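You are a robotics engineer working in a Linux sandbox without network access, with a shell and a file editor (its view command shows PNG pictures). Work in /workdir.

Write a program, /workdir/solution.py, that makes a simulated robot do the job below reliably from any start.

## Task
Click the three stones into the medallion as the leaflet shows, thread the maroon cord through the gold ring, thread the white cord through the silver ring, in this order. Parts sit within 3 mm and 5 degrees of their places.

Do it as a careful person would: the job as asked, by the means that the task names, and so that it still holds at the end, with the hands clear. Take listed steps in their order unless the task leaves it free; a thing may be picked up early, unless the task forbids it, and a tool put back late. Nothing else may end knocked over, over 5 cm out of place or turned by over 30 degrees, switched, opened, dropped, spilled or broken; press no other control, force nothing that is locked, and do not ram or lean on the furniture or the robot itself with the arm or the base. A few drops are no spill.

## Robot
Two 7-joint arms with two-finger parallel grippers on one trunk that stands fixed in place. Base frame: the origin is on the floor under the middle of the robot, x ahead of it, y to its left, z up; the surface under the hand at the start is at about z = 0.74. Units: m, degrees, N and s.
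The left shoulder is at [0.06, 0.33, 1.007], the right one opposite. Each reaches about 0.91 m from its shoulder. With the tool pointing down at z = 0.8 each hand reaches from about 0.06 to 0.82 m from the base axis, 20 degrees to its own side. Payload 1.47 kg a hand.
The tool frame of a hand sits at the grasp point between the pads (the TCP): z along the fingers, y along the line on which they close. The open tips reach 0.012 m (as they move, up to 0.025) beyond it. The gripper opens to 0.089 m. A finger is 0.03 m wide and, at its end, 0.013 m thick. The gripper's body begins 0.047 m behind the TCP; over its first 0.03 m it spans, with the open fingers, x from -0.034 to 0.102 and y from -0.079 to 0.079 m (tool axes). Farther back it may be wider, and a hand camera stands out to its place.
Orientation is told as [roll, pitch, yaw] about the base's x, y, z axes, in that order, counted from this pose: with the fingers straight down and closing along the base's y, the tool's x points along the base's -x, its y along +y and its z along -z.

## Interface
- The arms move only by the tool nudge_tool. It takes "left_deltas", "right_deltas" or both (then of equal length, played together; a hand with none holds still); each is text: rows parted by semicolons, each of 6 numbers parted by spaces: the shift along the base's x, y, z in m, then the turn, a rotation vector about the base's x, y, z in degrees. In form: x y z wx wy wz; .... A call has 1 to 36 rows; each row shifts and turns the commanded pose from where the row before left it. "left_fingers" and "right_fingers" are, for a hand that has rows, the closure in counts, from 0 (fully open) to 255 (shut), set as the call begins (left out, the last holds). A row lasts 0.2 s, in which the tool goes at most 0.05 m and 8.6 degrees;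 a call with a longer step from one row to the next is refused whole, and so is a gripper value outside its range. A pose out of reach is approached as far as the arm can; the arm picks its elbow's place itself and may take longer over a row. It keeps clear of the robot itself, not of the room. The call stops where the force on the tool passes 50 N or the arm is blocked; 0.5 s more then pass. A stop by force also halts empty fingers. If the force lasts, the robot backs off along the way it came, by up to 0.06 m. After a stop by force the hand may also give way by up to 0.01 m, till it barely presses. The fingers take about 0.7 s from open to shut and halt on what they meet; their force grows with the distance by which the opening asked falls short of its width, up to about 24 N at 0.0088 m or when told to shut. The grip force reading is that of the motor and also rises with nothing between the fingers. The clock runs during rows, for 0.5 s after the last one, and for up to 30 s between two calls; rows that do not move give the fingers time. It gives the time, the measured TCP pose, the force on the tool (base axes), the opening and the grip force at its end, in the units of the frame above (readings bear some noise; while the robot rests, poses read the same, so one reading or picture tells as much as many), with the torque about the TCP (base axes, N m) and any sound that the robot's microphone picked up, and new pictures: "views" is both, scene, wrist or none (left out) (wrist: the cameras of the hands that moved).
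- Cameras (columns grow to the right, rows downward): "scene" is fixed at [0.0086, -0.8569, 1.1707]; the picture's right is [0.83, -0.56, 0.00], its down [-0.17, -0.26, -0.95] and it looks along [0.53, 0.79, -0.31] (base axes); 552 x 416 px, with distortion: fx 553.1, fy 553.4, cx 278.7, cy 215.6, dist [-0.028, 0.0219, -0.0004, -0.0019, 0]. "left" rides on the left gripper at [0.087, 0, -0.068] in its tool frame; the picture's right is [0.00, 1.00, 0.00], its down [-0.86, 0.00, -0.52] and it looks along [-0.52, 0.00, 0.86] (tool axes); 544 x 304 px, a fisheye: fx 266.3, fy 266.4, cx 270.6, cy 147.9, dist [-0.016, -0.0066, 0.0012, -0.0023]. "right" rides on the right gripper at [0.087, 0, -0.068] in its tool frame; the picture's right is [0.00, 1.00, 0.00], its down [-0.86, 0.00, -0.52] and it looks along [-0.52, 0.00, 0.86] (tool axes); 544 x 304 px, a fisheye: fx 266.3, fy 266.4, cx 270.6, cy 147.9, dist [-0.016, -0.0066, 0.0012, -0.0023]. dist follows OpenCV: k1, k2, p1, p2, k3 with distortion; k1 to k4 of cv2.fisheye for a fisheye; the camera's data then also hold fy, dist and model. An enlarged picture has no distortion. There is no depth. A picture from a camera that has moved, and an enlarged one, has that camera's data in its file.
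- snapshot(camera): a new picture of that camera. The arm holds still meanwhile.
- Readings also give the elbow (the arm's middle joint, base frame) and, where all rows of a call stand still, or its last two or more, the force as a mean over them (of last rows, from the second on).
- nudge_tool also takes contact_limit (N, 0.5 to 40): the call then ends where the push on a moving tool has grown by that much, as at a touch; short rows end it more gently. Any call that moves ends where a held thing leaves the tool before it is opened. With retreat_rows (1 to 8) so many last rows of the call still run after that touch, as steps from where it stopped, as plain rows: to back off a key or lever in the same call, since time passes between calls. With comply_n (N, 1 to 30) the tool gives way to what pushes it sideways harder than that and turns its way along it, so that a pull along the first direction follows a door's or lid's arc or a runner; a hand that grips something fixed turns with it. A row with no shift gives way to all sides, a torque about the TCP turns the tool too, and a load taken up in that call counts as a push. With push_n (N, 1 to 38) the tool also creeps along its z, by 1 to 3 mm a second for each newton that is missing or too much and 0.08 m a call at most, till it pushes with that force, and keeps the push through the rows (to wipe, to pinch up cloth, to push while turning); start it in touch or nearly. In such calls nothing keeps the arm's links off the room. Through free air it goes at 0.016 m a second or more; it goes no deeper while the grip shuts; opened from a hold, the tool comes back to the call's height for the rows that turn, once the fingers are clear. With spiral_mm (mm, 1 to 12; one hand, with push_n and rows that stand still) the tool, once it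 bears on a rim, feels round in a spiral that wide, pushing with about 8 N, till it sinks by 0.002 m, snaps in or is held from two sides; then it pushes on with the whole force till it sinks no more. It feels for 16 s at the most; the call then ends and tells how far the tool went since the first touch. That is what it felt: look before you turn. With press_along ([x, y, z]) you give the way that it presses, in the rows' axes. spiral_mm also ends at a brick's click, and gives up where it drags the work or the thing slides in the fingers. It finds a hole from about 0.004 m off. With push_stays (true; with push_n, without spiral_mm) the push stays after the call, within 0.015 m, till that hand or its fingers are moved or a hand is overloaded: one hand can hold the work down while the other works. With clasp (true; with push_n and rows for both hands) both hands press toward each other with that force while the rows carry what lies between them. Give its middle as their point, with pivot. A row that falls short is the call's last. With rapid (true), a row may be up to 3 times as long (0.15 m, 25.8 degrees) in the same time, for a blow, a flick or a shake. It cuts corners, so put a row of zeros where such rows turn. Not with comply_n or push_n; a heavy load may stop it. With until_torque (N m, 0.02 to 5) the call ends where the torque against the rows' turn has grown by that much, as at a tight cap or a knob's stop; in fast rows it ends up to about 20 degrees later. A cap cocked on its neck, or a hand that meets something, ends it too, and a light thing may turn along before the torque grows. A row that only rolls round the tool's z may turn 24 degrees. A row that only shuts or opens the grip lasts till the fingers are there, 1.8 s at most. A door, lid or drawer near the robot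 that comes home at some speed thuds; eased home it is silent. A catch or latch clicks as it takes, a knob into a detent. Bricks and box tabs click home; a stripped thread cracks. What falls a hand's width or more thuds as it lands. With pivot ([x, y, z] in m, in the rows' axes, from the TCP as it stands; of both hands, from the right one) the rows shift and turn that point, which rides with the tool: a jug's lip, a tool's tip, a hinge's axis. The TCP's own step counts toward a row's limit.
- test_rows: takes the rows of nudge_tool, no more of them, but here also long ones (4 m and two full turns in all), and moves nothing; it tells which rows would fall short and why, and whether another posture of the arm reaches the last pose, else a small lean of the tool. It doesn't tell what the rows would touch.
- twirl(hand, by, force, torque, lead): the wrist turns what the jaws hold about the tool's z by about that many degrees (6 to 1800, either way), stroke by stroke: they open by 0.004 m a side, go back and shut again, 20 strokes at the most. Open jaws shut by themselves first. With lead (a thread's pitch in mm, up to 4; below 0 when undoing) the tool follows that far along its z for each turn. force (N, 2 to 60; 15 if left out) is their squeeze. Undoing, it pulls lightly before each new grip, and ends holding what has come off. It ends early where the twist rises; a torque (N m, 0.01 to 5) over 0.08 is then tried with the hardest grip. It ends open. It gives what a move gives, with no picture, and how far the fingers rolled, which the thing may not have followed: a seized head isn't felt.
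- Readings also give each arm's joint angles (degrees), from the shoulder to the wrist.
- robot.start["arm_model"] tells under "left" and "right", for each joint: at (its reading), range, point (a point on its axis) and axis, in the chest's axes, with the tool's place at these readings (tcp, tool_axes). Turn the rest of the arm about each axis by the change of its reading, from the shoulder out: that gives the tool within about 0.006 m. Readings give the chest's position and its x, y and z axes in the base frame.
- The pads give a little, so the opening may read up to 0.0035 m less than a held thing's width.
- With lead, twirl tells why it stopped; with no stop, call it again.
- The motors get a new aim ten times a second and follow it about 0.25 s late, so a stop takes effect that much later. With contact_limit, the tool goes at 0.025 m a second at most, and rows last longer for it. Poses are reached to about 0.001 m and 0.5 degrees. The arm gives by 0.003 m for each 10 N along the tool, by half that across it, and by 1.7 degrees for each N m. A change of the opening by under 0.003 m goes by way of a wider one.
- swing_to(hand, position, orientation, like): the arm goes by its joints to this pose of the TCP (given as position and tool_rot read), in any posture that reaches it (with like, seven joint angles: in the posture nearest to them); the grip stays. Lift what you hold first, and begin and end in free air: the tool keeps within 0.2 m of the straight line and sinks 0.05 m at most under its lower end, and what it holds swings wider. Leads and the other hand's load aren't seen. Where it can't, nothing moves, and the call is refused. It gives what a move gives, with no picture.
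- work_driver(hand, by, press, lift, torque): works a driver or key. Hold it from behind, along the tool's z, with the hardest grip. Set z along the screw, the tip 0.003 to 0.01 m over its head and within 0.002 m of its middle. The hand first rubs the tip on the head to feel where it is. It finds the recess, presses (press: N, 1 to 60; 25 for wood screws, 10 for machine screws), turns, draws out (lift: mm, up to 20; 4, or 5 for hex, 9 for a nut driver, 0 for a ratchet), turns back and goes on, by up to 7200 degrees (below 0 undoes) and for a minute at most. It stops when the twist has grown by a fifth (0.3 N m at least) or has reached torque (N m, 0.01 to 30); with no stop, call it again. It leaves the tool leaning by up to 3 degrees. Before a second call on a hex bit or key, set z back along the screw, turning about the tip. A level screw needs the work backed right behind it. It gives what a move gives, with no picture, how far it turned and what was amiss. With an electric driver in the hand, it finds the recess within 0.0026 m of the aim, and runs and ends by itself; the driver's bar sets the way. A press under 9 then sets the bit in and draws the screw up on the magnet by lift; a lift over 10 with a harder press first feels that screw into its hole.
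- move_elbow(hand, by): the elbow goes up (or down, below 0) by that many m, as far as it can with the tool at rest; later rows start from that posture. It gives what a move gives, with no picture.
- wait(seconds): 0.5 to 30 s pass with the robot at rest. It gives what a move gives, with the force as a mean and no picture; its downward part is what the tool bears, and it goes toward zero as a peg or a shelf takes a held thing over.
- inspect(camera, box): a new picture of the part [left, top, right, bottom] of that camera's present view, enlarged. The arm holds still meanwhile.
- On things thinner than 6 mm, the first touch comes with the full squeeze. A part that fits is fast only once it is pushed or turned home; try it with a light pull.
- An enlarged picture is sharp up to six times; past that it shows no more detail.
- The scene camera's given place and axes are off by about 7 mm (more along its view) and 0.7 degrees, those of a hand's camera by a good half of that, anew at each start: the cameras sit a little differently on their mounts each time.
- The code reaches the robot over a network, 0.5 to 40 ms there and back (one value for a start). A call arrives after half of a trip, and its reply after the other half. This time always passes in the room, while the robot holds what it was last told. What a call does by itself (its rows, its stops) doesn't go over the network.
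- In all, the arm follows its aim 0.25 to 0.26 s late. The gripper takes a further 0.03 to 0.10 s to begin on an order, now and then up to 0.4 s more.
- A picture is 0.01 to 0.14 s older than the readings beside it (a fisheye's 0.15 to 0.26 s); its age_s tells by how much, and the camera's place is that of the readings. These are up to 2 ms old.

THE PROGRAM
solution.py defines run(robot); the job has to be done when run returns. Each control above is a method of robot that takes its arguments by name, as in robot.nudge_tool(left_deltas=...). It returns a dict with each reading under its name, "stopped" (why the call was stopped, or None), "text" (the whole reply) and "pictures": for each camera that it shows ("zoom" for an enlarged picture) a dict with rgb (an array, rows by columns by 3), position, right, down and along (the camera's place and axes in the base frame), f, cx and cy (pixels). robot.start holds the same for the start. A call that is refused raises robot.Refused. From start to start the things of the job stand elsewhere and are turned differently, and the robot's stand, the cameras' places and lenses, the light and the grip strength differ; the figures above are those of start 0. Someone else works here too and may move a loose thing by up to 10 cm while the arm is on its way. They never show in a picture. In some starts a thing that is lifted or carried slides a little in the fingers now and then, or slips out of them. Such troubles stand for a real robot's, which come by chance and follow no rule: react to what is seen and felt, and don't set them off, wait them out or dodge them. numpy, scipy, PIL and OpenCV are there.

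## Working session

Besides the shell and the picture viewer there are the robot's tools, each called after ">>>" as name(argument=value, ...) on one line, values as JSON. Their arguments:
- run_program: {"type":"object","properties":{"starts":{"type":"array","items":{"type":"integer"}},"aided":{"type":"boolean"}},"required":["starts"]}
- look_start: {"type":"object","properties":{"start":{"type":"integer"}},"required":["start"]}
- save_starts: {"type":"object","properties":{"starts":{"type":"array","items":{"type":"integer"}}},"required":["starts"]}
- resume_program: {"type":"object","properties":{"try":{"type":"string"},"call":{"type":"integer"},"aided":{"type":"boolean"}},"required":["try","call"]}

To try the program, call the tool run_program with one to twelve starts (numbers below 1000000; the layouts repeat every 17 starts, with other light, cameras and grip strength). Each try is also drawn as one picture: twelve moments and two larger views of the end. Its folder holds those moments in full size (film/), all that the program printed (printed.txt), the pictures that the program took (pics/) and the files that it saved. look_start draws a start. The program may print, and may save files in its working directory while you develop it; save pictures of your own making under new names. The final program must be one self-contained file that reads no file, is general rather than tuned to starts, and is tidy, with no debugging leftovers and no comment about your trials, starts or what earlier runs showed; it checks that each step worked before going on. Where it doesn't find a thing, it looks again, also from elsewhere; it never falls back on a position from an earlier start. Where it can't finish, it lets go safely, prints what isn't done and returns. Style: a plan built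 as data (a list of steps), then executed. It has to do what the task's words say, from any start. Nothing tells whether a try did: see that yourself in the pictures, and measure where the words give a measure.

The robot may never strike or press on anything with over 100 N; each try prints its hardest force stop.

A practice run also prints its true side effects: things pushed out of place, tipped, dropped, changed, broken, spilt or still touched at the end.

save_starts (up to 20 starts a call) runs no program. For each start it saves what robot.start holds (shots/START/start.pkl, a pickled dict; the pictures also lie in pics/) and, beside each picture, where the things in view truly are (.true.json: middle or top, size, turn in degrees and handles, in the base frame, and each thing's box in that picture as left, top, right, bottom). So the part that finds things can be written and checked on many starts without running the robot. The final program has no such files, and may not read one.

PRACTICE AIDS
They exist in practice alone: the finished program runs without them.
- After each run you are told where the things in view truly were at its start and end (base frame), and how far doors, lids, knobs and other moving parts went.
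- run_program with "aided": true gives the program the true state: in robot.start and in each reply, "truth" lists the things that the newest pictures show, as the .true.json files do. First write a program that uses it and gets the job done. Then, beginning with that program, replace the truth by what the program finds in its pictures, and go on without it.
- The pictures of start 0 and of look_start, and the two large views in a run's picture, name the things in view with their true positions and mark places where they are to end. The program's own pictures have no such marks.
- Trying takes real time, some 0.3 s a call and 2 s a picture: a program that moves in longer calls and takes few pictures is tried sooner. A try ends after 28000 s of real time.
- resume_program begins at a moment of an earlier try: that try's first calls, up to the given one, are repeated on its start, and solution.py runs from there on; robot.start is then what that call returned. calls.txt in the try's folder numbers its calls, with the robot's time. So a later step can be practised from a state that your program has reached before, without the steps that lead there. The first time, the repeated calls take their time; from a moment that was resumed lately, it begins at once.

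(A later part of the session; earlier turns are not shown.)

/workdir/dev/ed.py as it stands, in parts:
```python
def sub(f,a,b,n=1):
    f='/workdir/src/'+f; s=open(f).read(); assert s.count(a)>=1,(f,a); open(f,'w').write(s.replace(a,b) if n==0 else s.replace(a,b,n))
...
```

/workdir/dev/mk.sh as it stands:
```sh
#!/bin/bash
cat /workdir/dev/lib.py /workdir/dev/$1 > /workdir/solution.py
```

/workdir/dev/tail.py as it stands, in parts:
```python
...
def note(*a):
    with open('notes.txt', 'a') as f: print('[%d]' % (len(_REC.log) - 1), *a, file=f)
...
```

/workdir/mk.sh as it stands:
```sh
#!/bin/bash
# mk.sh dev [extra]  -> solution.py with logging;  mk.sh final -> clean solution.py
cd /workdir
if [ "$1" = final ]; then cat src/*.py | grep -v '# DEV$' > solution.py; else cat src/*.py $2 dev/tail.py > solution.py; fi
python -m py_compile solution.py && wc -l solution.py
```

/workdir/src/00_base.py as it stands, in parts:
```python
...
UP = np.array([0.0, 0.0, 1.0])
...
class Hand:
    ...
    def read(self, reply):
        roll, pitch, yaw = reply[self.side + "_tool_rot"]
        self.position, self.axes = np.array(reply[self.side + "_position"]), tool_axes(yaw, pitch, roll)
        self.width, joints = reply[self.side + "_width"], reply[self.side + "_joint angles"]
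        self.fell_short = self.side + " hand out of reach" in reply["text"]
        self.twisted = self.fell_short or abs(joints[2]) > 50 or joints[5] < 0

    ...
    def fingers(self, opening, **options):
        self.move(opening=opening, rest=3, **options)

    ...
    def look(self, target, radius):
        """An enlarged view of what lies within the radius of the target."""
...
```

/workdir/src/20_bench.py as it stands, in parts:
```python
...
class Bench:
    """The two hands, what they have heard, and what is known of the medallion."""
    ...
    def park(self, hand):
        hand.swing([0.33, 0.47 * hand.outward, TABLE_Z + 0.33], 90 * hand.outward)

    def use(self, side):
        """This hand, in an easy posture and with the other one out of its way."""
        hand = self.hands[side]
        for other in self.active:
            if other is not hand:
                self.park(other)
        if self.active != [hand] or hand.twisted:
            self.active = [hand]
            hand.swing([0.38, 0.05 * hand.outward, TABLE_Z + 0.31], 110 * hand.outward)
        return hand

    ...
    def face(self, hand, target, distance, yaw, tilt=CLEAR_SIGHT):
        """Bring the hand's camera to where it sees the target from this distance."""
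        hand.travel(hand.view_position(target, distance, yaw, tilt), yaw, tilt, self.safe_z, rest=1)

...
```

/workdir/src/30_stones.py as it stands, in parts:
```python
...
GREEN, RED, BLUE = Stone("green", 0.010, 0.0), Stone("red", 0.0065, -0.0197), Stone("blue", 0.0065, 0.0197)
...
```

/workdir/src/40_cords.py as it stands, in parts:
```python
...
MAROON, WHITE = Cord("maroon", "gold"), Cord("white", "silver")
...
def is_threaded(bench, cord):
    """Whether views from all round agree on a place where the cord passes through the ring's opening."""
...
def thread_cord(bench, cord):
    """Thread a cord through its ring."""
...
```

```bash
cd /workdir && cat src/40_cords.py src/90_plan.py; cat dev/tail.py; cat dev/x_drop.py; cat dev/ed.py
```

```text
# ---------------------------------------------------------------------------------------------
# The cords

CORD_RADIUS = 0.0015
CORD_STEP = 0.003       # between the points of a traced strand
CORD_OPENING = 0.0175
CORD_PINCH = 0.0013     # a harder squeeze would press the cord out of the fingertips
CARRY_HEIGHT = 0.31     # of the TCP above the rings, at which a cord hangs clear of them
LEAD = 0.18             # the length that hangs from the fingers to be threaded
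THREAD_TILT = 8.0       # brings the hanging end well into the camera's field
# The fingers' edge while the cord is fed in: its distance from the ring, its height and the tilt.
FEED = [(0.055, 0.085, -10), (0.045, 0.045, -15), (0.026, 0.02, -20)]


@dataclass(frozen=True)
class Cord:
    name: str
    ring: str

    def signal(self, picture):
        """About one on this cord and zero on the board."""
        if self.name == "maroon":
            value = -picture.green / 0.3
        else:
            value = (picture.blue + 2.5 * np.minimum(picture.green, 0)) / 0.6
        return np.clip(value, 0, 1.5)


MAROON, WHITE = Cord("maroon", "gold"), Cord("white", "silver")


def cord_hand(bench, cord):
    """The hand on the side of the cord's ring, and the direction from the medallion to that ring."""
    outward = unit(bench.medallion.in_ring(cord.ring) - bench.medallion.centre)
    return bench.use("left" if outward[1] > 0 else "right"), outward


class CordMap:
    """What a view shows of a cord that lies on the board."""

    def __init__(self, view, medallion, cord, around, half_size):
        self.plan = plan = Plan(view, [*around[:2], medallion.board_z + CORD_RADIUS], half_size)
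        self.in_sight = cv2.erode(plan.board.astype(np.uint8), disc(4)) & ~medallion.covers(view, plan.points)
        self.ridge = np.clip(cv2.morphologyEx(cord.signal(plan), cv2.MORPH_TOPHAT, disc(6)), 0, 1) * self.in_sight
        self.free = (plan.bare & self.in_sight).astype(np.float32)
        self.balls = medallion.balls()

    def follow(self, start, direction):
        """The points along the cord from a place on it, for as far as it runs on smoothly."""
        points, turns = [start], np.arange(-42, 43, 3)
        while len(points) < 0.5 / CORD_STEP:
            ahead = points[-1] + heading(direction + turns)[:, None] * np.arange(0.002, 0.008, 0.0012)[:, None]
            scores = self.plan.at(self.ridge, ahead).mean(axis=1) - 0.002 * abs(turns)
            if scores.max() < 0.2:
                break
            direction += turns[scores.argmax()]
            points.append(points[-1] + CORD_STEP * heading(direction))
        return np.array(points)

    def strands(self):
        """The stretches of cord that can be told, each as a row of points."""
        seeds, strands, directions = cv2.blur(self.ridge, (3, 3)), [], np.arange(0, 180, 6)
        for _ in range(12):
            _, strength, _, cell = cv2.minMaxLoc(seeds)
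            if strength < 0.3:
                break
            seed = self.plan.point(cell)
            lines = seed + heading(directions)[:, None] * np.linspace(-0.009, 0.009, 13)[:, None]
            direction = directions[self.plan.at(self.ridge, lines).sum(axis=1).argmax()]
            strand = np.concatenate([self.follow(seed, direction + 180)[:0:-1], self.follow(seed, direction)])
            for point in strand:
                seeds[flat_distance(self.plan.points, point) < 0.006] = 0
            if len(strand) * CORD_STEP > 0.05:
                strands.append(strand)
        return strands

    def is_free(self, points):
        """Whether there is only bare board at these places."""
        return (self.plan.at(self.free, points) > 0.5).mean() > 0.98

    def begins_at_an_end(self, strand):
        fan = heading(bearing(strand[0] - strand[3]) + np.arange(-60, 61, 15))
        return self.is_free(strand[0] + fan[:, None] * np.arange(0.008, 0.015, 0.002)[:, None])

    def grasp_yaw(self, hand, strand, index):
        """The yaw at which the hand can take the strand there, its camera toward the strand's beginning."""
        yaw = hand.wrist_yaw(bearing(strand[index + 4] - strand[index - 4]))
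        if yaw is None or gripper_room(self.balls, strand[index] + TIP * UP, tool_axes(yaw), CORD_OPENING) < 0.006:
            return None
        beside = [(x, side * y, 0) for x in np.linspace(-0.016, 0.016, 9) for y in np.arange(0.007, 0.024, 0.002) for side in (1, -1)]
        return yaw if self.is_free(strand[index] + np.array(beside) @ tool_axes(yaw).T) else None


@dataclass
class CordGrasp:
    """Where to take a cord. `lead` is the length from there to its end, if that end was seen."""

    strand: np.ndarray
    index: int
    yaw: float
    lead: float | None


def choose_cord_grasp(hand, cord_map):
    """The best grasp that a map offers, or None; one at the lead's length from an end is preferred."""
    options = []
    for strand in (way for strand in cord_map.strands() for way in (strand, strand[::-1])):
        has_end = cord_map.begins_at_an_end(strand)
        for index in range(5, len(strand) - 5, 2):
            yaw = cord_map.grasp_yaw(hand, strand, index)
            if yaw is None:
                continue
            lead = index * CORD_STEP + 0.002
            if has_end and abs(lead - LEAD) < 0.025:
                bend = flat_distance(strand[index], (strand[index - 5] + strand[index + 5]) / 2)
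                options.append((abs(lead - LEAD) + 10 * bend, CordGrasp(strand, index, yaw, lead)))
            else:
                options.append((1 - CORD_STEP * min(index, len(strand) - index), CordGrasp(strand, index, yaw, None)))
    return min(options, key=lambda option: option[0], default=(0, None))[1]


def find_cord(bench, hand, cord, outward):
    """Look over the board, from several places if need be, for a place to take the cord."""
    fallback = None
    for x, out in [(0, 0.22), (-0.07, 0.1), (0.07, 0.1), (0, -0.15)]:
        spot = bench.medallion.centre + [x, 0, -RING_HEIGHT] + out * outward
        hand.travel(hand.view_position(spot, 0.38, 10 * hand.outward, 22), 10 * hand.outward, 22, bench.safe_z, opening=0.089, rest=1)
        grasp = choose_cord_grasp(hand, CordMap(hand.look(spot, 0.3), bench.medallion, cord, spot, (0.25, 0.26)))
        note("cord", cord.name, grasp and (len(grasp.strand), grasp.strand[0], grasp.strand[grasp.index], grasp.yaw, grasp.lead))  # DEV
        if grasp and grasp.lead:
            return grasp
        fallback = fallback or grasp
    if fallback is None:
        raise Setback(f"the {cord.name} cord was not found")
    return fallback


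def pick_cord(bench, hand, cord, grasp):
    """Pinch the cord, with the fingertips pressed lightly on the board."""
    place = grasp.strand[grasp.index]
    hand.travel(place + (TIP + 0.07) * UP, grasp.yaw, 0, bench.safe_z, opening=CORD_OPENING, rest=1)
    near = CordMap(hand.look(place, 0.07), bench.medallion, cord, place, (0.06, 0.06))
    seen = grasp.strand[max(0, grasp.index - 12):grasp.index + 12]
    shifts = heading(grasp.yaw + 90) * np.arange(-0.006, 0.0061, 0.0005)[:, None]
    match = near.plan.at(cv2.blur(near.ridge, (3, 3)), seen + shifts[:, None]).mean(axis=1)
    note("match %.2f" % match.max(), shifts[match.argmax()])  # DEV
    if match.max() < 0.35:
        raise Setback("the cord does not lie where it was seen")
    place = place + shifts[match.argmax()]
    hand.move(place + (TIP + 0.006) * UP, step=0.02)
    hand.move(place + (TIP - 0.006) * UP, step=0.0015, contact_limit=2)
    hand.move(rest=2, push_n=5, push_stays=True)
    hand.fingers(CORD_PINCH, push_n=5)
    note("cord grip", (hand.position - place) * 1e3, hand.width, _REC.log[-1][2][hand.side + "_gripper_force"])  # DEV


def lay_cord(bench, hand, outward):
    """Lay a held cord out on the board beside the medallion, drawing it away from there, and let go."""
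    board = bench.medallion.centre + (TIP - RING_HEIGHT) * UP
    hand.rise(bench.medallion.centre[2] + CARRY_HEIGHT, step=0.02)
    hand.move(board + 0.11 * outward + 0.34 * UP, hand.wrist_yaw(bearing(outward) + 90 * hand.outward), 0, eased=True)
    hand.move(board + 0.14 * outward + 0.2 * UP)
    hand.move(board + 0.35 * outward + 0.02 * UP, step=0.02)
    release_cord(hand)


def release_cord(hand):
    hand.fingers(0.019)
    hand.move(hand.aim + 0.08 * UP, step=0.02)


def spot_tip(view, cord, guess, reach):
    """The hanging end's place at the height of the guess and within reach of it, or None.

    In the picture the cord comes up from the fingers and stops, with bare board on three sides.
    """
    scale, signal = view.scale(guess), np.clip(2 * cord.signal(view), 0, 1)
    half = int(0.006 * scale)
    down, across = np.mgrid[-half:half + 1, -half:half + 1] / scale
    score = np.zeros_like(signal)
    for lean in np.radians(np.arange(-45, 46, 15)):
        along, side = down * np.cos(lean) + across * np.sin(lean), across * np.cos(lean) - down * np.sin(lean)
        stub = abs(along - 0.0022) < 0.0028
        parts = [stub & (abs(side) < 0.0009), stub & (abs(side - 0.003) < 0.0005), stub & (abs(side + 0.003) < 0.0005),
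                 (abs(side) < 0.002) & (abs(along + 0.0025) < 0.0008)]
        on, *off = (cv2.filter2D(signal, -1, part / part.sum()) for part in parts)
        score = np.maximum(score, on - np.max(off, axis=0))
    within = cv2.circle(np.zeros_like(score), view.project(guess).astype(int).tolist(), int(reach * scale), 1, -1)
    _, strength, _, pixel = cv2.minMaxLoc(score * within)
    origin, direction = view.ray(pixel)
    note("  tip %.2f" % strength, (origin + direction * (guess - origin)[2] / direction[2] - guess) * 1e3)  # DEV
    return origin + direction * (guess - origin)[2] / direction[2] if strength > 0.55 else None


def sight_tip(hand, cord, guess, reach):
    """The hanging end's place once it hangs still, and the line of sight to it."""
    last = None
    for pause in (1.0, 0.5, 0.8, 1.4, 2.0, 2.6):
        hand.wait(pause)
        view = hand.look(guess, reach + 0.01)
        tip = spot_tip(view, cord, guess, reach)
        if tip is not None and last is not None and np.linalg.norm(tip - last) < 0.0025:
            return (tip + last) / 2, unit(tip - view.camera()[0])
        last = tip
    raise Setback("the cord's end does not hang where it should")


def lower_through(bench, hand, cord, lead, outward):
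    """Hang the cord's end over the ring and lower it through along the camera's line of sight."""
    ring, yaw = bench.medallion.in_ring(cord.ring), bearing(outward) - 45 * hand.outward
    hanging = -0.062 * heading(yaw) - (lead + TIP - 0.014) * UP      # from the TCP to the cord's end
    hand.move(ring + 0.07 * outward + 0.04 * UP - hanging, yaw, THREAD_TILT, eased=True)
    tip, sight = sight_tip(hand, cord, hand.position + hanging, 0.045)
    for beyond, reach in ((-0.035, 0.012), (0.025, 0.008)):
        target = ring + beyond * sight
        note("aim", beyond, (tip - hand.position) * 1e3, (target - tip) * 1e3)  # DEV
        hand.move(hand.aim + target - tip, step=0.01, eased=True)
        tip, sight = sight_tip(hand, cord, target, reach)


def feed(bench, hand, cord):
    """Feed the hanging length in after the end."""
    ring = bench.medallion.in_ring(cord.ring)
    for distance, height, tilt in FEED:
        edge = ring + distance * heading(hand.yaw) + height * UP
        hand.move(edge - tool_axes(hand.yaw, tilt) @ [FINGER_HALF, 0, TIP], tilt=tilt, step=0.01, eased=True)


def is_threaded(bench, cord):
    """Whether views from all round agree on a place where the cord passes through the ring's opening."""
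    hand, outward = cord_hand(bench, cord)
    cells = np.mgrid[-0.011:0.0111:0.0004, -0.011:0.0111:0.0004].reshape(2, -1)
    cells = cells[:, np.hypot(*cells) < RING_RADIUS - RING_WIRE + 0.0003]
    agreement = np.ones(cells.shape[1])
    for turn, slant in ((-60, 35), (0, 50), (60, 35), (60, 0)):
        bench.face(hand, bench.medallion.centre + 0.02 * outward, 0.22, bearing(outward) + turn, CLEAR_SIGHT - slant)
        view = hand.look(bench.medallion.centre, 0.062)
        bench.track_medallion(view)
        agreement = np.minimum(agreement, view.sample(cord.signal(view), view.project(bench.medallion.in_ring(cord.ring, *cells))))
    note("threaded", cord.name, [int((agreement > t).sum()) for t in (0.3, 0.45, 0.6, 0.8)], bench.medallion.centre, bench.medallion.yaw)  # DEV
    return (agreement > 0.6).sum() >= 12


def thread_cord(bench, cord):
    """Thread a cord through its ring."""
    bench.headroom = 0.12
    hand, outward = cord_hand(bench, cord)
    grasp = find_cord(bench, hand, cord, outward)
    pick_cord(bench, hand, cord, grasp)
    try:
        hand.rise(hand.aim[2] + 0.02, step=0.007)
        hand.rise(bench.medallion.centre[2] + CARRY_HEIGHT, eased=True)
        if grasp.lead is None:
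            raise Setback("no end of the cord lay free")
        lower_through(bench, hand, cord, grasp.lead, outward)
        feed(bench, hand, cord)
    except Slipped:
        release_cord(hand)
        raise
    except bench.mishaps:
        lay_cord(bench, hand, outward)
        raise
    release_cord(hand)
    if not is_threaded(bench, cord):
        raise Setback("the cord does not pass through the ring")


# ---------------------------------------------------------------------------------------------
# The job

# Each step: its name, how often it is tried, and what does it. A step checks its own result.
PLAN = [
    ("find the medallion", 2, find_medallion),
    ("calibrate the right camera", 2, calibrate, "right"),
    ("calibrate the left camera", 2, calibrate, "left"),
    ("click in the green stone", 8, set_stone, GREEN),
    ("click in the red stone", 8, set_stone, RED),
    ("click in the blue stone", 8, set_stone, BLUE),
    ("check the stones", 3, check_stones),
    ("thread the maroon cord through the gold ring", 6, thread_cord, MAROON),
    ("thread the white cord through the silver ring", 6, thread_cord, WHITE),
]


def perform(bench, name, tries, action, *arguments):
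    """Try a step until it has worked. Returns whether it has."""
    for _ in range(tries):
        try:
            action(bench, *arguments)
        except bench.mishaps as reason:
            print(f"Trying to {name}: {reason}.")
            note("SETBACK", reason)  # DEV
        else:
            print(f"Done: {name}.") if False else note("done", name)  # DEV
            return True
    return False


def run(robot):
    bench = Bench(robot)
    for index, step in enumerate(PLAN):
        if not perform(bench, *step):
            print("Not done: " + "; ".join(name for name, *_ in PLAN[index:]) + ".")
            break
    for hand in bench.active:
        bench.face(hand, bench.medallion.centre - 0.03 * UP, 0.3, 120 * hand.outward, -10)  # DEV
        hand.look(bench.medallion.centre - 0.03 * UP, 0.14)  # DEV
        bench.park(hand)


# ---- dev tail
import pickle as _pickle, traceback as _tb
np.set_printoptions(precision=4, suppress=True, linewidth=170)
_REC = None
def note(*a):
    with open('notes.txt', 'a') as f: print('[%d]' % (len(_REC.log) - 1), *a, file=f)
class _Rec:
    def __init__(s, robot):
        s._r = robot; s.start = robot.start; s.Refused = robot.Refused; s.log = [('start', {}, robot.start)]
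    def __getattr__(s, name):
        def f(**k):
            r = getattr(s._r, name)(**k); s.log.append((name, k, r))
            h = [l for l in r['text'].splitlines() if l.startswith('heard')]
            if h or 'out of reach' in r['text'] or (r['stopped'] and 'contact_limit' not in k and 'spiral_mm' not in k): note('  !!', name, h, r['stopped'], [l for l in r['text'].splitlines() if 'out of reach' in l])
            return r
        return f
_real_run = run
def run(robot):
    global _REC
    _REC = _Rec(robot)
    try: _real_run(_REC)
    finally: _pickle.dump(_REC.log, open('log.pkl', 'wb'))

def drop(bench, stone, mode):
    """practice only: let a stone fall, so that the recovery can be tried"""
    rng = np.random.default_rng(int(np.asarray(bench.hands['left'].lens['rgb']).sum()) + int(stone.cup_x * 1e4) + 500)
    lie = find_stone(bench, stone)
    grasp = choose_grasp(bench, lie, [FOR_CUP[stone]])
    if grasp is None: return
    take(bench, grasp)
    hand = grasp.hand
    yaw = cup_yaw(bench, hand, stone)
    mode = rng.choice(mode)
    spread, height = {0: (0.001, 0.012), 1: (0.008, 0.016), 2: (0.014, rng.uniform(0.025, 0.04))}[mode]
    at = stone.seat(bench.medallion) + [rng.normal() * spread, rng.normal() * spread, height]
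    carry(bench, grasp, at, yaw, 0)
    hand.fingers(0.05); hand.wait(1.0)
    note('dropped', stone.name, mode)

_find = find_stone
def find_stone(bench, stone):
    lie = _find(bench, stone)
    T = {t['name']: t for n, k, r in _REC.log[-8:] for t in r.get('truth', [])}
    t = T.get(stone.name + ' stone')
    if t: note('TRUE', stone.name, ((np.array(t['centre']) - bench.medallion.centre) * 1e3).round(), 'tilt', t['tilt'], 'yaw', t['yaw'], 'err', ((lie.centre - t['centre']) * 1e3).round(1), lie.axis if lie.axis is None else lie.axis.round(2))
    return lie

PLAN = PLAN[:3] + [("g", 1, drop, GREEN, [0, 1, 1, 2]), PLAN[3], ("r", 1, drop, RED, [0, 1, 2, 2]), PLAN[4], ("b", 1, drop, BLUE, [0, 1, 2, 2]), PLAN[5], PLAN[6]]
def perform(bench, name, tries, action, *arguments, _p=perform):
    tries = min(tries, 3)
    return _p(bench, name, tries, action, *arguments) or action is drop
def sub(f,a,b,n=1):
    f='/workdir/src/'+f; s=open(f).read(); assert s.count(a)>=1,(f,a); open(f,'w').write(s.replace(a,b) if n==0 else s.replace(a,b,n))
def between(f,a,b,new):
    f='/workdir/src/'+f; s=open(f).read(); i=s.index(a); j=s.index(b,i) if b else len(s); open(f,'w').write(s[:i]+new+s[j:])
B,M,N,S,T,C,P='00_base.py','10_medallion.py','20_bench.py','30_stones.py','35_setting.py','40_cords.py','90_plan.py'
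```

```bash
cd /workdir && grep -v "spot\|calibrated\|seen" runs/023_start49/notes.txt | cut -c1-170; cat runs/023_start49/printed.txt | cut -c1-250; ls runs/023_start49
```

```text
[6] done find the medallion
[16] done calibrate the right camera
[29] done calibrate the left camera
[39] rest green 4 up 0.15 best 0.15 [0. 0. 1.] [1.1 1.3 1.3 1.2]
[39] TRUE green [-57.  70. -63.] tilt 0 yaw 7.0 err [0.2 0.6 0.5] [0. 0. 1.]
[43] choose right -60.0 Hold(tilt=0, lead=0.0, bite=0.001, turn=0.0, for_cup=True) 0.034 room 9.3
[45] again [-0.3536 -1.5418  0.    ] miss 0.14
[47] again [-0.3524  0.3821  0.    ] miss 0.07
[52] grasp right -60.0 [ 0.74   -0.     23.4189] 0.0197
[55] dropped green 0
[55] done g
[76] TRUE green [-0. -1.  1.] tilt 0 yaw -103.0 err [ 0.4  0.5 -0.3] None
[78]   !! nudge_tool ['heard: snap'] stopped in row 16 (left hand): the force on the tool changed by as much as was asked; the commanded pose now lies on the row's line, 
[78] press green [-0.0602 -0.8955 -0.7266] ['heard: snap']
[79] done click in the green stone
[89] rest red 3 up 0.06 best 0.06 [0. 0. 1.] [1.4 1.6 1.5]
[89] TRUE red [-58.  27. -64.] tilt 0 yaw 5.0 err [0.3 0.5 0.5] [0. 0. 1.]
[90] choose left 10.0 Hold(tilt=0, lead=0.007, bite=0.001, turn=0.0, for_cup=True) 0.027 room 8.0
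[92] again [ 0.2389 -0.1424  0.    ] miss 0.06
[94] again [-0.0018  0.6789  0.    ] miss 0.05
[98] grasp left 10.0 [-6.6569  0.     24.2866] 0.0127
[101]   !! wait ['heard: thud'] None []
[101] dropped red 1
[101] done r
[131] SETBACK the red stone was not found
[161] SETBACK the red stone was not found
[191] SETBACK the red stone was not found
Trying to click in the red stone: the red stone was not found.
Trying to click in the red stone: the red stone was not found.
Trying to click in the red stone: the red stone was not found.
Not done: click in the red stone; b; click in the blue stone; check the stones.
calls.txt
film
film.png
log.pkl
notes.txt
pics
printed.txt
solution.py
```

```bash
cd /workdir && for r in 56 57 58; do echo == $r; grep -v "spot\|calibrated\|seen\|again" runs/023_start$r/notes.txt | sed 's/stopped in row.*//' | cut -c1-130; done
```

```text
== 56
[6] done find the medallion
[16] done calibrate the right camera
[29] done calibrate the left camera
[39] rest green 4 up 0.10 best 0.10 [0. 0. 1.] [1.1 1.3 1.3 1.2]
[39] TRUE green [-41. 207. -64.] tilt 0 yaw 142.0 err [0.1 1.2 0.7] [0. 0. 1.]
[40] choose left 130.0 Hold(tilt=0, lead=0.0, bite=0.001, turn=0.0, for_cup=True) 0.034 room 40.8
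[49] grasp left 130.0 [ 0.3093 -0.     23.5854] 0.0194
[52] dropped green 2
[52] done g
[62] rest green 4 up 0.99 best 0.14 [-0.34 -0.94  0.  ] [1.2 0.3 1.1 0.8]
[62] TRUE green [-99. 139. -59.] tilt 90 yaw -22.0 err [-0.1  0.2  0.2] [-0.34 -0.94  0.  ]
[63] choose left 70.00000000000001 Hold(tilt=0, lead=0.008, bite=0.0035, turn=65, for_cup=False) 0.034 room 44.1
[73] grasp left 70.00000000000001 [-7.6169  0.     20.9858] 0.0191
[75] down 8.21406048736739 0.0191
[105] rest green 4 up 0.10 best 0.10 [0. 0. 1.] [1.2 1.3 1.3 1. ]
[105] TRUE green [ 87.  95. -64.] tilt 0 yaw 92.0 err [0.7 0.5 0.7] [0. 0. 1.]
[106] choose left 100.0 Hold(tilt=0, lead=0.0, bite=0.001, turn=0.0, for_cup=True) 0.034 room 17.0
[115] grasp left 100.0 [-0.3499 -0.     23.504 ] 0.0194
[117] held green [ 1.4066 -0.003   0.8627] score 5.6
[119] track [0.3956 0.0058 0.8207] -0.40327548617650466
[122]   !! nudge_tool ['heard: snap'] 
[122] touch [-1.264   0.0878 -0.8719] ['heard: snap']
[124] done click in the green stone
[134] rest red 4 up 0.07 best 0.07 [0. 0. 1.] [1.6 1.5 1.7 1.5]
[134] TRUE red [-94.  36. -64.] tilt 0 yaw 145.0 err [0.4 1.2 0.7] [0. 0. 1.]
[138] choose right -60.0 Hold(tilt=0, lead=0.007, bite=0.001, turn=0.0, for_cup=True) 0.027 room 21.1
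[149] grasp right -60.0 [-6.7693  0.     24.6586] 0.0127
[152] dropped red 2
[152] done r
[165] rest red 2 up 0.20 best 0.20 [0. 0. 1.] [0.1 0.1]
[165] TRUE red [-37.  49. -64.] tilt 180 yaw 138.0 err [0.1 1.  0.7] [-0. -0. -1.]
[169] choose right -30.0 Hold(tilt=-15, lead=0.0, bite=0.0006, turn=80, for_cup=False) 0.027 room 13.3
[179] grasp right -30.0 [ 0.0979 -0.     24.6029] 0.0129
[182] down 13.74694572162305 0.0129
[218] rest red 4 up 0.29 best 0.26 [0.34 0.94 0.  ] [1.7 1.6 1.8 1.2]
[218] TRUE red [  87. -125.  -62.] tilt 90 yaw -15.0 err [-0.1  0.3 -0.4] [0.34 0.94 0.  ]
[219] choose right -110.0 Hold(tilt=0, lead=0.008, bite=0.0035, turn=65, for_cup=False) 0.027 room 26.4
[227] grasp right -110.0 [-8.4036  0.     21.4999] 0.0126
[229] down 7.228095931583689 0.0126
[265] rest red 4 up 0.08 best 0.08 [0. 0. 1.] [1.7 1.7 1.7 1.7]
[265] TRUE red [ 110. -172.  -64.] tilt 0 yaw -86.0 err [-1.  -0.5  0.6] [0. 0. 1.]
[266] choose right -130.0 Hold(tilt=0, lead=0.007, bite=0.001, turn=0.0, for_cup=True) 0.027 room 70.4
[276] grasp right -130.0 [-6.7246 -0.     23.2045] 0.0124
[278] held red [ 0.5982 -0.0026  0.3635] score 2.9
[280] track [0.3948 0.0058 0.8206] 0.1736426698736468
[283]   !! nudge_tool ['heard: snap'] 
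[283] touch [ 0.8414  0.4895 -0.6401] ['heard: snap']
[285] done click in the red stone
[295] rest blue 4 up 0.06 best 0.06 [0. 0. 1.] [1.6 1.5 1.5 1.5]
[295] TRUE blue [ -36. -122.  -64.] tilt 0 yaw 98.0 err [-0.7 -0.3  0.6] [0. 0. 1.]
[296] choose right -230.0 Hold(tilt=0, lead=0.007, bite=0.001, turn=0.0, for_cup=True) 0.027 room 21.2
[305] grasp right -230.0 [-7.1207  0.     23.8376] 0.0128
[308] dropped blue 2
[308] done b
[329] TRUE blue [13. 13. -1.] tilt 0 yaw 160.0 err [0.7 1.6 1.2] None
[330] choose left 70.0 Hold(tilt=0, lead=-0.008, bite=0.003, turn=0.0, for_cup=False) 0.027 room 1.6
[338] grasp left 70.0 [ 8.527  -0.     21.9886] 0.0129
[340] down 6.036901779352899 0.0129
[368] rest blue 4 up 0.07 best 0.07 [0. 0. 1.] [1.5 1.6 1.5 1.5]
[368] TRUE blue [ 89.  90. -63.] tilt 0 yaw -174.0 err [0.3 0.7 0.5] [0. 0. 1.]
[369] choose left 160.0 Hold(tilt=0, lead=0.007, bite=0.001, turn=0.0, for_cup=True) 0.027 room 26.4
[378] grasp left 160.0 [-6.7663 -0.     23.9651] 0.0127
[380] held blue [-0.2987  0.0002 -0.1825] score 5.5
[382] track [0.3955 0.0071 0.8205] -10.526214729466366
[384]   !! nudge_tool ['heard: snap'] 
[384] touch [-0.3304 -0.2546 -0.1558] ['heard: snap']
[386] done click in the blue stone
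[394] done check the stones
== 57
[6] done find the medallion
[16] done calibrate the right camera
[29] done calibrate the left camera
[39] rest green 4 up 0.12 best 0.12 [0. 0. 1.] [1.2 1.2 1.3 1.2]
[39] TRUE green [-95. 138. -63.] tilt 0 yaw 139.0 err [ 0.3 -0.6  0.4] [0. 0. 1.]
[40] choose left 90.0 Hold(tilt=0, lead=0.0, bite=0.001, turn=0.0, for_cup=True) 0.034 room 22.4
[49] grasp left 90.0 [-0.5705  0.     23.6517] 0.0197
[52] dropped green 1
[52] done g
[73] TRUE green [-13.  18.  -0.] tilt 0 yaw -147.0 err [-0.4  1.3  1.3] None
[74] choose right -110.0 Hold(tilt=0, lead=-0.008, bite=0.003, turn=0.0, for_cup=False) 0.034 room 12.9
[83] grasp right -110.0 [ 8.4299 -0.     22.0659] 0.0201
[85] down 6.2389199438570575 0.0201
[115] rest green 4 up 0.12 best 0.12 [0. 0. 1.] [0.2 0.9 1.3 1.4]
[115] TRUE green [  90. -122.  -63.] tilt 0 yaw -142.0 err [-0.6  1.   0.5] [0. 0. 1.]
[116] choose right -130.0 Hold(tilt=0, lead=0.0, bite=0.001, turn=0.0, for_cup=True) 0.034 room 20.5
[126] grasp right -130.0 [-0.4956  0.     23.8472] 0.0196
[128] held green [-0.5136  0.0027 -0.3102] score 4.9
[130] track [ 0.4449 -0.0448  0.8204] -0.17210504826124842
[133]   !! nudge_tool ['heard: snap'] 
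[133] touch [ 0.0064 -0.0186  0.0147] ['heard: snap']
[135] done click in the green stone
[148] rest red 4 up 0.10 best 0.10 [0. 0. 1.] [1.6 1.6 1.6 1.5]
[148] TRUE red [-43.  69. -63.] tilt 0 yaw -99.0 err [ 0.3 -0.5  0.4] [0. 0. 1.]
[152] choose right -40.0 Hold(tilt=0, lead=0.007, bite=0.001, turn=0.0, for_cup=True) 0.027 room 11.3
[163] grasp right -40.0 [-7.8565 -0.     23.7239] 0.0127
[166] dropped red 1
[166] done r
[176] rest red 4 up 0.40 best 0.19 [-0.64 -0.77  0.  ] [1.8 1.3 1.3 1.5]
[176] TRUE red [ -78. -143.  -61.] tilt 90 yaw 142.0 err [-0.7  0.5 -0.6] [-0.64 -0.77  0.  ]
[180] choose left 49.999999999999986 Hold(tilt=0, lead=0.008, bite=0.0035, turn=65, for_cup=False) 0.027 room 90.5
[189] grasp left 49.999999999999986 [-8.0662 -0.     21.3379] 0.0128
[192] down 7.995709586141819 0.0125
[220] rest red 4 up 0.07 best 0.07 [0. 0. 1.] [1.6 1.7 1.6 1.7]
[220] TRUE red [ 90.  94. -64.] tilt 0 yaw 120.0 err [ 0.5 -0.7  0.6] [0. 0. 1.]
[221] choose left 150.0 Hold(tilt=0, lead=0.007, bite=0.001, turn=0.0, for_cup=True) 0.027 room 18.6
[230] grasp left 150.0 [-6.9773  0.     23.744 ] 0.0126
[232] held red [-0.7288  0.0035 -0.4374] score 2.7
[234] track [ 0.4454 -0.0445  0.8206] 1.2379514106249434
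[237]   !! nudge_tool ['heard: snap'] 
[237] touch [ 0.0121 -0.5304  0.5353] ['heard: snap']
[239] done click in the red stone
[252] rest blue 4 up 0.08 best 0.08 [0. 0. 1.] [1.5 1.5 1.6 1.6]
[252] TRUE blue [-129. -150.  -64.] tilt 0 yaw -174.0 err [-0.6  0.7  0.6] [0. 0. 1.]
[253] choose right -130.0 Hold(tilt=0, lead=0.007, bite=0.001, turn=0.0, for_cup=True) 0.027 room 37.9
[263] grasp right -130.0 [-6.7365  0.     23.242 ] 0.0125
[266] dropped blue 0
[266] done b
[284] TRUE blue [21. -1.  1.] tilt 0 yaw 133.0 err [-0.9  0.9 -0.2] None
[286]   !! nudge_tool ['heard: snap'] 
[286] press blue [-1.1445 -0.0332 -0.6516] ['heard: snap']
[287] done click in the blue stone
[295] done check the stones
== 58
[6] done find the medallion
[16] done calibrate the right camera
[29] done calibrate the left camera
[42] rest green 4 up 0.13 best 0.13 [0. 0. 1.] [1.  1.2 1.2 1.2]
[42] TRUE green [-156.   46.  -64.] tilt 0 yaw -59.0 err [-0.9  0.6  0.6] [0. 0. 1.]
[43] choose right -130.0 Hold(tilt=0, lead=0.0, bite=0.001, turn=0.0, for_cup=True) 0.034 room 55.5
[53] grasp right -130.0 [-0.1206  0.     23.7393] 0.0193
[56] dropped green 1
[56] done g
[69] rest green 4 up 1.01 best 0.15 [-0.5  -0.87  0.  ] [0.9 1.  0.4 1.2]
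[69] TRUE green [ 14.  99. -59.] tilt 90 yaw -30.0 err [ 0.4 -0.9  0.1] [-0.5  -0.87  0.  ]
[70] choose left 59.99999999999997 Hold(tilt=0, lead=0.008, bite=0.0035, turn=65, for_cup=False) 0.034 room 1.5
[79] grasp left 59.99999999999997 [-7.9588  0.     20.7083] 0.0199
[81] down 9.071689535850137 0.0199
[110] rest green 4 up 0.13 best 0.13 [0. 0. 1.] [1.2 1.3 1.3 1. ]
[110] TRUE green [ 91. 133. -64.] tilt 0 yaw 15.0 err [ 0.4 -0.1  0.7] [0. 0. 1.]
[111] choose left 130.0 Hold(tilt=0, lead=0.0, bite=0.001, turn=0.0, for_cup=True) 0.034 room 29.8
[122] grasp left 130.0 [ 0.6468 -0.     23.0799] 0.0198
[124] held green [-0.0856 -0.0001 -0.0517] score 4.9
[126] track [0.4462 0.0051 0.8207] -0.565669781992419
[129]   !! nudge_tool ['heard: snap'] 
[129] touch [ 0.2338 -0.1169  0.2117] ['heard: snap']
[131] done click in the green stone
[141] rest red 4 up 0.07 best 0.07 [0. 0. 1.] [1.5 1.5 1.5 1.4]
[141] TRUE red [-152.   -6.  -64.] tilt 0 yaw -86.0 err [ 0.8 -0.2  0.7] [0. 0. 1.]
[142] choose left 130.0 Hold(tilt=0, lead=0.007, bite=0.001, turn=0.0, for_cup=True) 0.027 room 31.4
[151] grasp left 130.0 [-7.052   0.     23.9189] 0.0128
[154] dropped red 0
[154] done r
[172] TRUE red [-22.   0.   1.] tilt 0 yaw 128.0 err [ 0.8 -0.5 -0.4] None
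[175]   !! nudge_tool ['heard: snap'] 
[175] press red [ 0.177   1.1406 -1.0276] ['heard: snap']
[176] done click in the red stone
[189] rest blue 4 up 0.06 best 0.06 [0. 0. 1.] [1.4 1.4 1.5 1.5]
[189] TRUE blue [-134. -154.  -64.] tilt 0 yaw -122.0 err [-1.   0.7  0.6] [0. 0. 1.]
[190] choose right -130.0 Hold(tilt=0, lead=0.007, bite=0.001, turn=0.0, for_cup=True) 0.027 room 43.7
[201] grasp right -130.0 [-6.928   0.     24.3857] 0.0129
[204] dropped blue 2
[204] done b
[225] TRUE blue [12. 16. -1.] tilt 180 yaw 142.0 err [ 1.1 -0.3  3.1] None
[226] choose left 60.0 Hold(tilt=45, lead=0.01, bite=0.0014, turn=0.0, for_cup=False) 0.027 room 6.1
[235] grasp left 60.0 [-10.0189  -0.      22.9342] 0.013
[237] down 8.083633252306877 0.013
[265] rest blue 4 up 0.24 best 0.24 [0. 0. 1.] [0.2 0.1 0.1 0.1]
[265] TRUE blue [ 91.  92. -64.] tilt 180 yaw -175.0 err [ 0.7 -0.4  0.6] [-0. -0. -1.]
[266] choose left 140.0 Hold(tilt=-15, lead=0.0, bite=0.0006, turn=80, for_cup=False) 0.027 room 17.6
[275] grasp left 140.0 [-0.6076  0.     24.2075] 0.0125
[277] down 13.405970466601524 0.0125
[306] rest blue 4 up 0.27 best 0.23 [ 0.17 -0.98  0.  ] [1.3 1.4 1.5 0.4]
[306] TRUE blue [ 95. 169. -62.] tilt 90 yaw -165.0 err [ 0.7 -0.8 -0.5] [ 0.17 -0.98  0.  ]
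[307] choose left 99.99999999999999 Hold(tilt=0, lead=0.008, bite=0.0035, turn=65, for_cup=False) 0.027 room 45.4
[318] grasp left 99.99999999999999 [-7.8811  0.     20.9829] 0.0125
[320] down 8.23238149801897 0.0125
[349] rest blue 4 up 0.05 best 0.05 [0. 0. 1.] [1.5 1.5 1.5 1.5]
[349] TRUE blue [ 89.  95. -64.] tilt 0 yaw -92.0 err [ 0.9 -0.8  0.6] [0. 0. 1.]
[350] choose left 150.0 Hold(tilt=0, lead=0.007, bite=0.001, turn=0.0, for_cup=True) 0.027 room 18.1
[359] grasp left 150.0 [-7.561   0.     24.2417] 0.013
[361] held blue [-0.0428 -0.0001 -0.0258] score 5.5
[363] track [0.4467 0.0045 0.8206] -0.5906006987558351
[368] touch [ 0.2864 -0.7512  1.4205] []
[371] touch [ 0.3864 -0.5512  1.4205] []
[374]   !! nudge_tool ['heard: snap'] 
[374] touch [-1.2136  0.1488  0.2205] ['heard: snap']
[376] done click in the blue stone
[384] done check the stones
```

```bash
cd /workdir && cat > src/90_plan.py <<'EOF'


# ---------------------------------------------------------------------------------------------
# The job

# Each step: its name, how often it is tried, and what does it. A step checks its own result.
PLAN = [
    ("find the medallion", 2, find_medallion),
    ("calibrate the right camera", 2, calibrate, "right"),
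    ("calibrate the left camera", 2, calibrate, "left"),
    ("click in the green stone", 5, set_stone, GREEN),
    ("click in the red stone", 5, set_stone, RED),
    ("click in the blue stone", 5, set_stone, BLUE),
    ("check the stones", 3, check_stones),
    ("thread the maroon cord through the gold ring", 8, thread_cord, MAROON),
    ("thread the white cord through the silver ring", 8, thread_cord, WHITE),
    ("check the maroon cord", 4, check_cord, MAROON),
    ("check the stones again", 3, check_stones),
]


def perform(bench, name, tries, action, *arguments):
    """Try a step until it has worked. Returns whether it has."""
    for _ in range(tries):
        try:
            action(bench, *arguments)
        except bench.mishaps as reason:
            print(f"Trying to {name}: {reason}.")
            note("SETBACK", reason)  # DEV
        else:
            note("done", name)  # DEV
            return True
    return False


def run(robot):
    bench, steps = Bench(robot), list(PLAN)
    while steps and perform(bench, *steps[0]):
        steps.pop(0)
    for hand in bench.active:  # DEV
        bench.face(hand, bench.medallion.centre - 0.03 * UP, 0.3, 120 * hand.outward, -10)  # DEV
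        hand.look(bench.medallion.centre - 0.03 * UP, 0.14)  # DEV
    bench.clear()
    print("Not done: " + "; ".join(name for name, *_ in steps) + "." if steps else "The job is done.")
EOF
cd dev && python - <<'EOF'
from ed import *
sub(N,'''    def use(self, side):''','''    def clear(self):
        """Open the fingers and take the hands away from the work."""
        for hand in self.active:
            with suppress(*self.mishaps):
                hand.fingers(0.03)
                self.park(hand)

    def use(self, side):''')
s=open('/workdir/src/'+C).read()
s+='''

def check_cord(bench, cord):
    """See that a threaded cord has stayed in its ring, and thread it anew if it has not."""
    if not is_threaded(bench, cord):
        thread_cord(bench, cord)
'''
open('/workdir/src/'+C,'w').write(s)
EOF
cd .. && ./mk.sh dev
```

```text
1357 solution.py
```

>>> run_program(starts=[49,50,51,53,59,60], aided=true)

```text
start 49: the program ran to its end; ended at 434 s after 235 calls; force stops 0; side effects: none; picture: runs/024_start49/film.png
truly, at the start (base frame, m): green stone middle [0.388, 0.076, 0.757], turned 7.0 degrees; red stone middle [0.387, 0.033, 0.757], turned 5.0 degrees; blue stone middle [0.354, 0.022, 0.757], turned -60.0 degrees; maroon cord middle [0.444, 0.244, 0.753]; gold ring top [0.445, 0.044, 0.821], turned 0.0 degrees; white cord middle [0.444, -0.232, 0.753]; silver ring top [0.445, -0.034, 0.821], turned -180.0 degrees; gold medallion middle [0.445, 0.005, 0.821], turned -90.0 degrees; yellow work board middle [0.435, 0.005, 0.778], turned -90.0 degrees; blue rope middle [0.648, 0.175, 0.747]; blue rope brass end middle [0.648, 0.288, 0.748], turned -1.0 degrees; red rope brass end middle [0.678, 0.208, 0.748],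 turned -1.0 degrees; blue rope brass end middle [0.648, 0.062, 0.748], turned 178.0 degrees
truly, at the end (base frame, m): green stone middle [0.446, 0.005, 0.82], turned -111.0 degrees; red stone middle [0.426, 0.005, 0.82], turned -9.0 degrees; blue stone middle [0.466, 0.005, 0.82], turned 77.0 degrees; maroon cord middle [0.479, 0.09, 0.773]; gold ring top [0.446, 0.044, 0.821], turned -1.0 degrees; white cord middle [0.467, -0.078, 0.773]; silver ring top [0.445, -0.034, 0.821], turned 179.0 degrees; blue napkin middle [0.382, -0.617, 0.754]; red tea towel middle [0.591, -0.604, 0.756]
The job is done.

start 50: the program ran to its end; ended at 459 s after 222 calls; force stops 0; side effects: none; picture: runs/024_start50/film.png
truly, at the start (base frame, m): green stone middle [0.299, -0.186, 0.757], turned 85.0 degrees; red stone middle [0.321, 0.06, 0.757], turned 43.0 degrees; blue stone middle [0.313, 0.017, 0.757], turned -150.0 degrees; maroon cord middle [0.394, 0.094, 0.753]; gold ring top [0.395, -0.106, 0.821], turned 0.0 degrees; white cord middle [0.394, -0.382, 0.753]; silver ring top [0.395, -0.184, 0.821], turned -180.0 degrees; gold medallion middle [0.395, -0.145, 0.821], turned -90.0 degrees; yellow work board middle [0.385, -0.145, 0.778], turned -90.0 degrees
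truly, at the end (base frame, m): green stone middle [0.396, -0.145, 0.82], turned -67.0 degrees; red stone middle [0.376, -0.145, 0.82], turned -41.0 degrees; blue stone middle [0.416, -0.145, 0.82], turned -104.0 degrees; maroon cord middle [0.443, -0.072, 0.771]; gold ring top [0.396, -0.106, 0.821], turned 0.0 degrees; white cord middle [0.394, -0.382, 0.753]; silver ring top [0.395, -0.184, 0.821], turned 180.0 degrees; gold medallion middle [0.396, -0.145, 0.821], turned -90.0 degrees; yellow rope brass end middle [0.598, -0.473, 0.748], turned 178.0 degrees; blue napkin middle [0.332, -0.767, 0.754]; yellow rope middle [0.598, -0.315, 0.747]
Trying to thread the maroon cord through the gold ring: the left arm did not get all the way.
Trying to thread the maroon cord through the gold ring: the left arm did not get all the way.
Trying to thread the maroon cord through the gold ring: the left arm did not get all the way.
Trying to thread the maroon cord through the gold ring: the left arm did not get all the way.
Trying to thread the maroon cord through the gold ring: the left arm did not get all the way.
Trying to thread the maroon cord through the gold ring: the left arm did not get all the way.
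Trying to thread the maroon cord through the gold ring: the left arm did not get all the way.
Trying to thread the maroon cord through the gold ring: the left arm did not get all the way.
Not done: thread the maroon cord through the gold ring; thread the white cord through the silver ring; check the maroon cord; check the stones again.

start 51: the program ran to its end; ended at 226 s after 116 calls; force stops 0; side effects: none; picture: runs/024_start51/film.png
truly, at the start (base frame, m): green stone middle [0.341, 0.088, 0.757], turned 143.0 degrees; red stone middle [0.271, -0.188, 0.757], turned 172.0 degrees; blue stone middle [0.305, 0.062, 0.757], turned -45.0 degrees; maroon cord middle [0.394, 0.094, 0.753]; gold ring top [0.395, -0.106, 0.821], turned 0.0 degrees; white cord middle [0.394, -0.382, 0.753]; silver ring top [0.395, -0.184, 0.821], turned -180.0 degrees; gold medallion middle [0.395, -0.145, 0.821], turned -90.0 degrees; yellow work board middle [0.385, -0.145, 0.778], turned -90.0 degrees; blue rope middle [0.598, 0.025, 0.747]; blue rope brass end middle [0.598, 0.138, 0.748], turned -1.0 degrees; red rope brass end middle [0.628, 0.058, 0.748], turned -1.0 degrees; blue rope brass end middle [0.598, -0.088, 0.748], turned 178.0 degrees; yellow rope brass end middle [0.598, -0.157, 0.748], turned -1.0 degrees
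truly, at the end (base frame, m): green stone middle [0.395, -0.145, 0.82], turned 134.0 degrees; red stone middle [0.271, -0.188, 0.757], turned 172.0 degrees; blue stone middle [0.305, 0.062, 0.757], turned -45.0 degrees; maroon cord middle [0.394, 0.094, 0.753]; gold ring top [0.395, -0.107, 0.821], turned 0.0 degrees; white cord middle [0.394, -0.382, 0.753]; silver ring top [0.395, -0.184, 0.821], turned -180.0 degrees; gold medallion middle [0.395, -0.145, 0.821], turned -90.0 degrees; yellow rope brass end middle [0.598, -0.473, 0.748], turned 178.0 degrees; blue napkin middle [0.332, -0.767, 0.754]; yellow rope middle [0.598, -0.315, 0.747]
Trying to click in the red stone: the left arm did not get all the way.
Trying to click in the red stone: the left arm did not get all the way.
Trying to click in the red stone: the left arm did not get all the way.
Trying to click in the red stone: the left arm did not get all the way.
Trying to click in the red stone: the left arm did not get all the way.
Not done: click in the red stone; click in the blue stone; check the stones; thread the maroon cord through the gold ring; thread the white cord through the silver ring; check the maroon cord; check the stones again.

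start 53: the program ran to its end; ended at 296 s after 161 calls; force stops 0; side effects: none; picture: runs/024_start53/film.png
truly, at the start (base frame, m): green stone middle [0.241, -0.115, 0.757], turned 124.0 degrees; red stone middle [0.332, -0.073, 0.757], turned 28.0 degrees; blue stone middle [0.248, 0.139, 0.757], turned 166.0 degrees; maroon cord middle [0.394, 0.244, 0.753]; gold ring top [0.395, 0.044, 0.821], turned 0.0 degrees; white cord middle [0.394, -0.232, 0.753]; silver ring top [0.395, -0.034, 0.821], turned -180.0 degrees; gold medallion middle [0.395, 0.005, 0.821], turned -90.0 degrees; blue rope middle [0.598, 0.175, 0.747]; yellow work board middle [0.385, 0.005, 0.778], turned -90.0 degrees; blue rope brass end middle [0.598, 0.288, 0.748], turned -1.0 degrees; red rope brass end middle [0.628, 0.208, 0.748], turned -1.0 degrees; blue rope brass end middle [0.598, 0.062, 0.748], turned 178.0 degrees; yellow rope brass end middle [0.598, -0.007, 0.748], turned -1.0 degrees; red rope middle [0.628, 0.005, 0.746]; yellow rope middle [0.598, -0.165, 0.747]
truly, at the end (base frame, m): green stone middle [0.394, 0.005, 0.82], turned 169.0 degrees; red stone middle [0.374, 0.005, 0.82], turned 43.0 degrees; blue stone middle [0.248, 0.139, 0.757], turned 166.0 degrees; maroon cord middle [0.394, 0.244, 0.753]; gold ring top [0.395, 0.044, 0.821], turned -1.0 degrees; white cord middle [0.394, -0.232, 0.753]; silver ring top [0.394, -0.034, 0.821], turned 179.0 degrees; blue napkin middle [0.332, -0.617, 0.754]; red tea towel middle [0.541, -0.604, 0.756]; yellow rope brass end middle [0.598, -0.323, 0.748], turned 178.0 degrees
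Trying to click in the blue stone: the right arm did not get all the way.
Trying to click in the blue stone: the right arm did not get all the way.
Trying to click in the blue stone: the right arm did not get all the way.
Trying to click in the blue stone: the right arm did not get all the way.
Trying to click in the blue stone: the right arm did not get all the way.
Not done: click in the blue stone; check the stones; thread the maroon cord through the gold ring; thread the white cord through the silver ring; check the maroon cord; check the stones again.

start 59: the program ran to its end; ended at 162 s after 84 calls; force stops 0; side effects: none; picture: runs/024_start59/film.png
truly, at the start (base frame, m): green stone middle [0.241, 0.142, 0.757], turned -139.0 degrees; red stone middle [0.291, -0.116, 0.757], turned -109.0 degrees; blue stone middle [0.291, -0.033, 0.757], turned -6.0 degrees; maroon cord middle [0.394, 0.294, 0.753]; gold ring top [0.395, 0.094, 0.821], turned 0.0 degrees; white cord middle [0.394, -0.182, 0.753]; silver ring top [0.395, 0.016, 0.821], turned -180.0 degrees; gold medallion middle [0.395, 0.055, 0.821], turned -90.0 degrees; yellow work board middle [0.385, 0.055, 0.778], turned -90.0 degrees; blue rope middle [0.598, 0.225, 0.747]; blue rope brass end middle [0.598, 0.112, 0.748], turned 178.0 degrees; red rope brass end middle [0.628, 0.258, 0.748], turned -1.0 degrees; blue rope brass end middle [0.598, 0.338, 0.748], turned -1.0 degrees; yellow rope brass end middle [0.598, 0.043, 0.748], turned -1.0 degrees; red rope middle [0.628, 0.055, 0.746]
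truly, at the end (base frame, m): green stone middle [0.241, 0.142, 0.757], turned -139.0 degrees; red stone middle [0.291, -0.116, 0.757], turned -109.0 degrees; blue stone middle [0.291, -0.033, 0.757], turned -6.0 degrees; maroon cord middle [0.394, 0.294, 0.753]; gold ring top [0.395, 0.094, 0.821], turned 0.0 degrees; white cord middle [0.394, -0.182, 0.753]; silver ring top [0.395, 0.016, 0.821], turned -180.0 degrees; blue napkin middle [0.332, -0.567, 0.754]; red tea towel middle [0.542, -0.554, 0.756]; blue rope brass end middle [0.598, 0.338, 0.748], turned -1.0 degrees
Trying to click in the green stone: the right arm did not get all the way.
Trying to click in the green stone: the right arm did not get all the way.
Trying to click in the green stone: the right arm did not get all the way.
Trying to click in the green stone: the right arm did not get all the way.
Trying to click in the green stone: the right arm did not get all the way.
Not done: click in the green stone; click in the red stone; click in the blue stone; check the stones; thread the maroon cord through the gold ring; thread the white cord through the silver ring; check the maroon cord; check the stones again.

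start 60: the program ran to its end; ended at 651 s after 318 calls; force stops 0; side effects: none; picture: runs/024_start60/film.png
truly, at the start (base frame, m): green stone middle [0.328, -0.115, 0.757], turned 68.0 degrees; red stone middle [0.29, -0.109, 0.757], turned -172.0 degrees; blue stone middle [0.396, 0.11, 0.757], turned -35.0 degrees; maroon cord middle [0.444, 0.144, 0.753]; gold ring top [0.445, -0.056, 0.821], turned 0.0 degrees; white cord middle [0.444, -0.332, 0.753]; silver ring top [0.445, -0.134, 0.821], turned -180.0 degrees; gold medallion middle [0.445, -0.095, 0.821], turned -90.0 degrees; yellow work board middle [0.435, -0.095, 0.778], turned -90.0 degrees; yellow rope middle [0.648, -0.265, 0.747]; yellow rope brass end middle [0.648, -0.107, 0.748], turned -1.0 degrees; blue rope middle [0.648, 0.075, 0.747]; red rope brass end middle [0.678, -0.298, 0.748], turned 178.0 degrees; blue rope brass end middle [0.648, 0.188, 0.748], turned -1.0 degrees; red rope middle [0.678, -0.095, 0.746]; blue rope brass end middle [0.648, -0.038, 0.748], turned 178.0 degrees
truly, at the end (base frame, m): green stone middle [0.446, -0.095, 0.82], turned -2.0 degrees; red stone middle [0.426, -0.095, 0.82], turned 56.0 degrees; blue stone middle [0.466, -0.095, 0.82], turned 15.0 degrees; maroon cord middle [0.48, -0.052, 0.772]; gold ring top [0.445, -0.056, 0.821], turned 1.0 degrees; white cord middle [0.444, -0.332, 0.753]; silver ring top [0.446, -0.134, 0.821], turned -179.0 degrees; blue napkin middle [0.382, -0.717, 0.754]
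Trying to click in the green stone: the stone does not stand where it was seen.
Trying to thread the maroon cord through the gold ring: the left arm did not get all the way.
Trying to thread the maroon cord through the gold ring: the cord's end does not hang where it should.
Trying to thread the maroon cord through the gold ring: the left arm did not get all the way.
Trying to thread the maroon cord through the gold ring: the left arm did not get all the way.
Trying to thread the maroon cord through the gold ring: the left arm did not get all the way.
Trying to thread the maroon cord through the gold ring: the left arm did not get all the way.
Trying to thread the maroon cord through the gold ring: the left arm did not get all the way.
Trying to thread the maroon cord through the gold ring: the left arm did not get all the way.
Not done: thread the maroon cord through the gold ring; thread the white cord through the silver ring; check the maroon cord; check the stones again.
```

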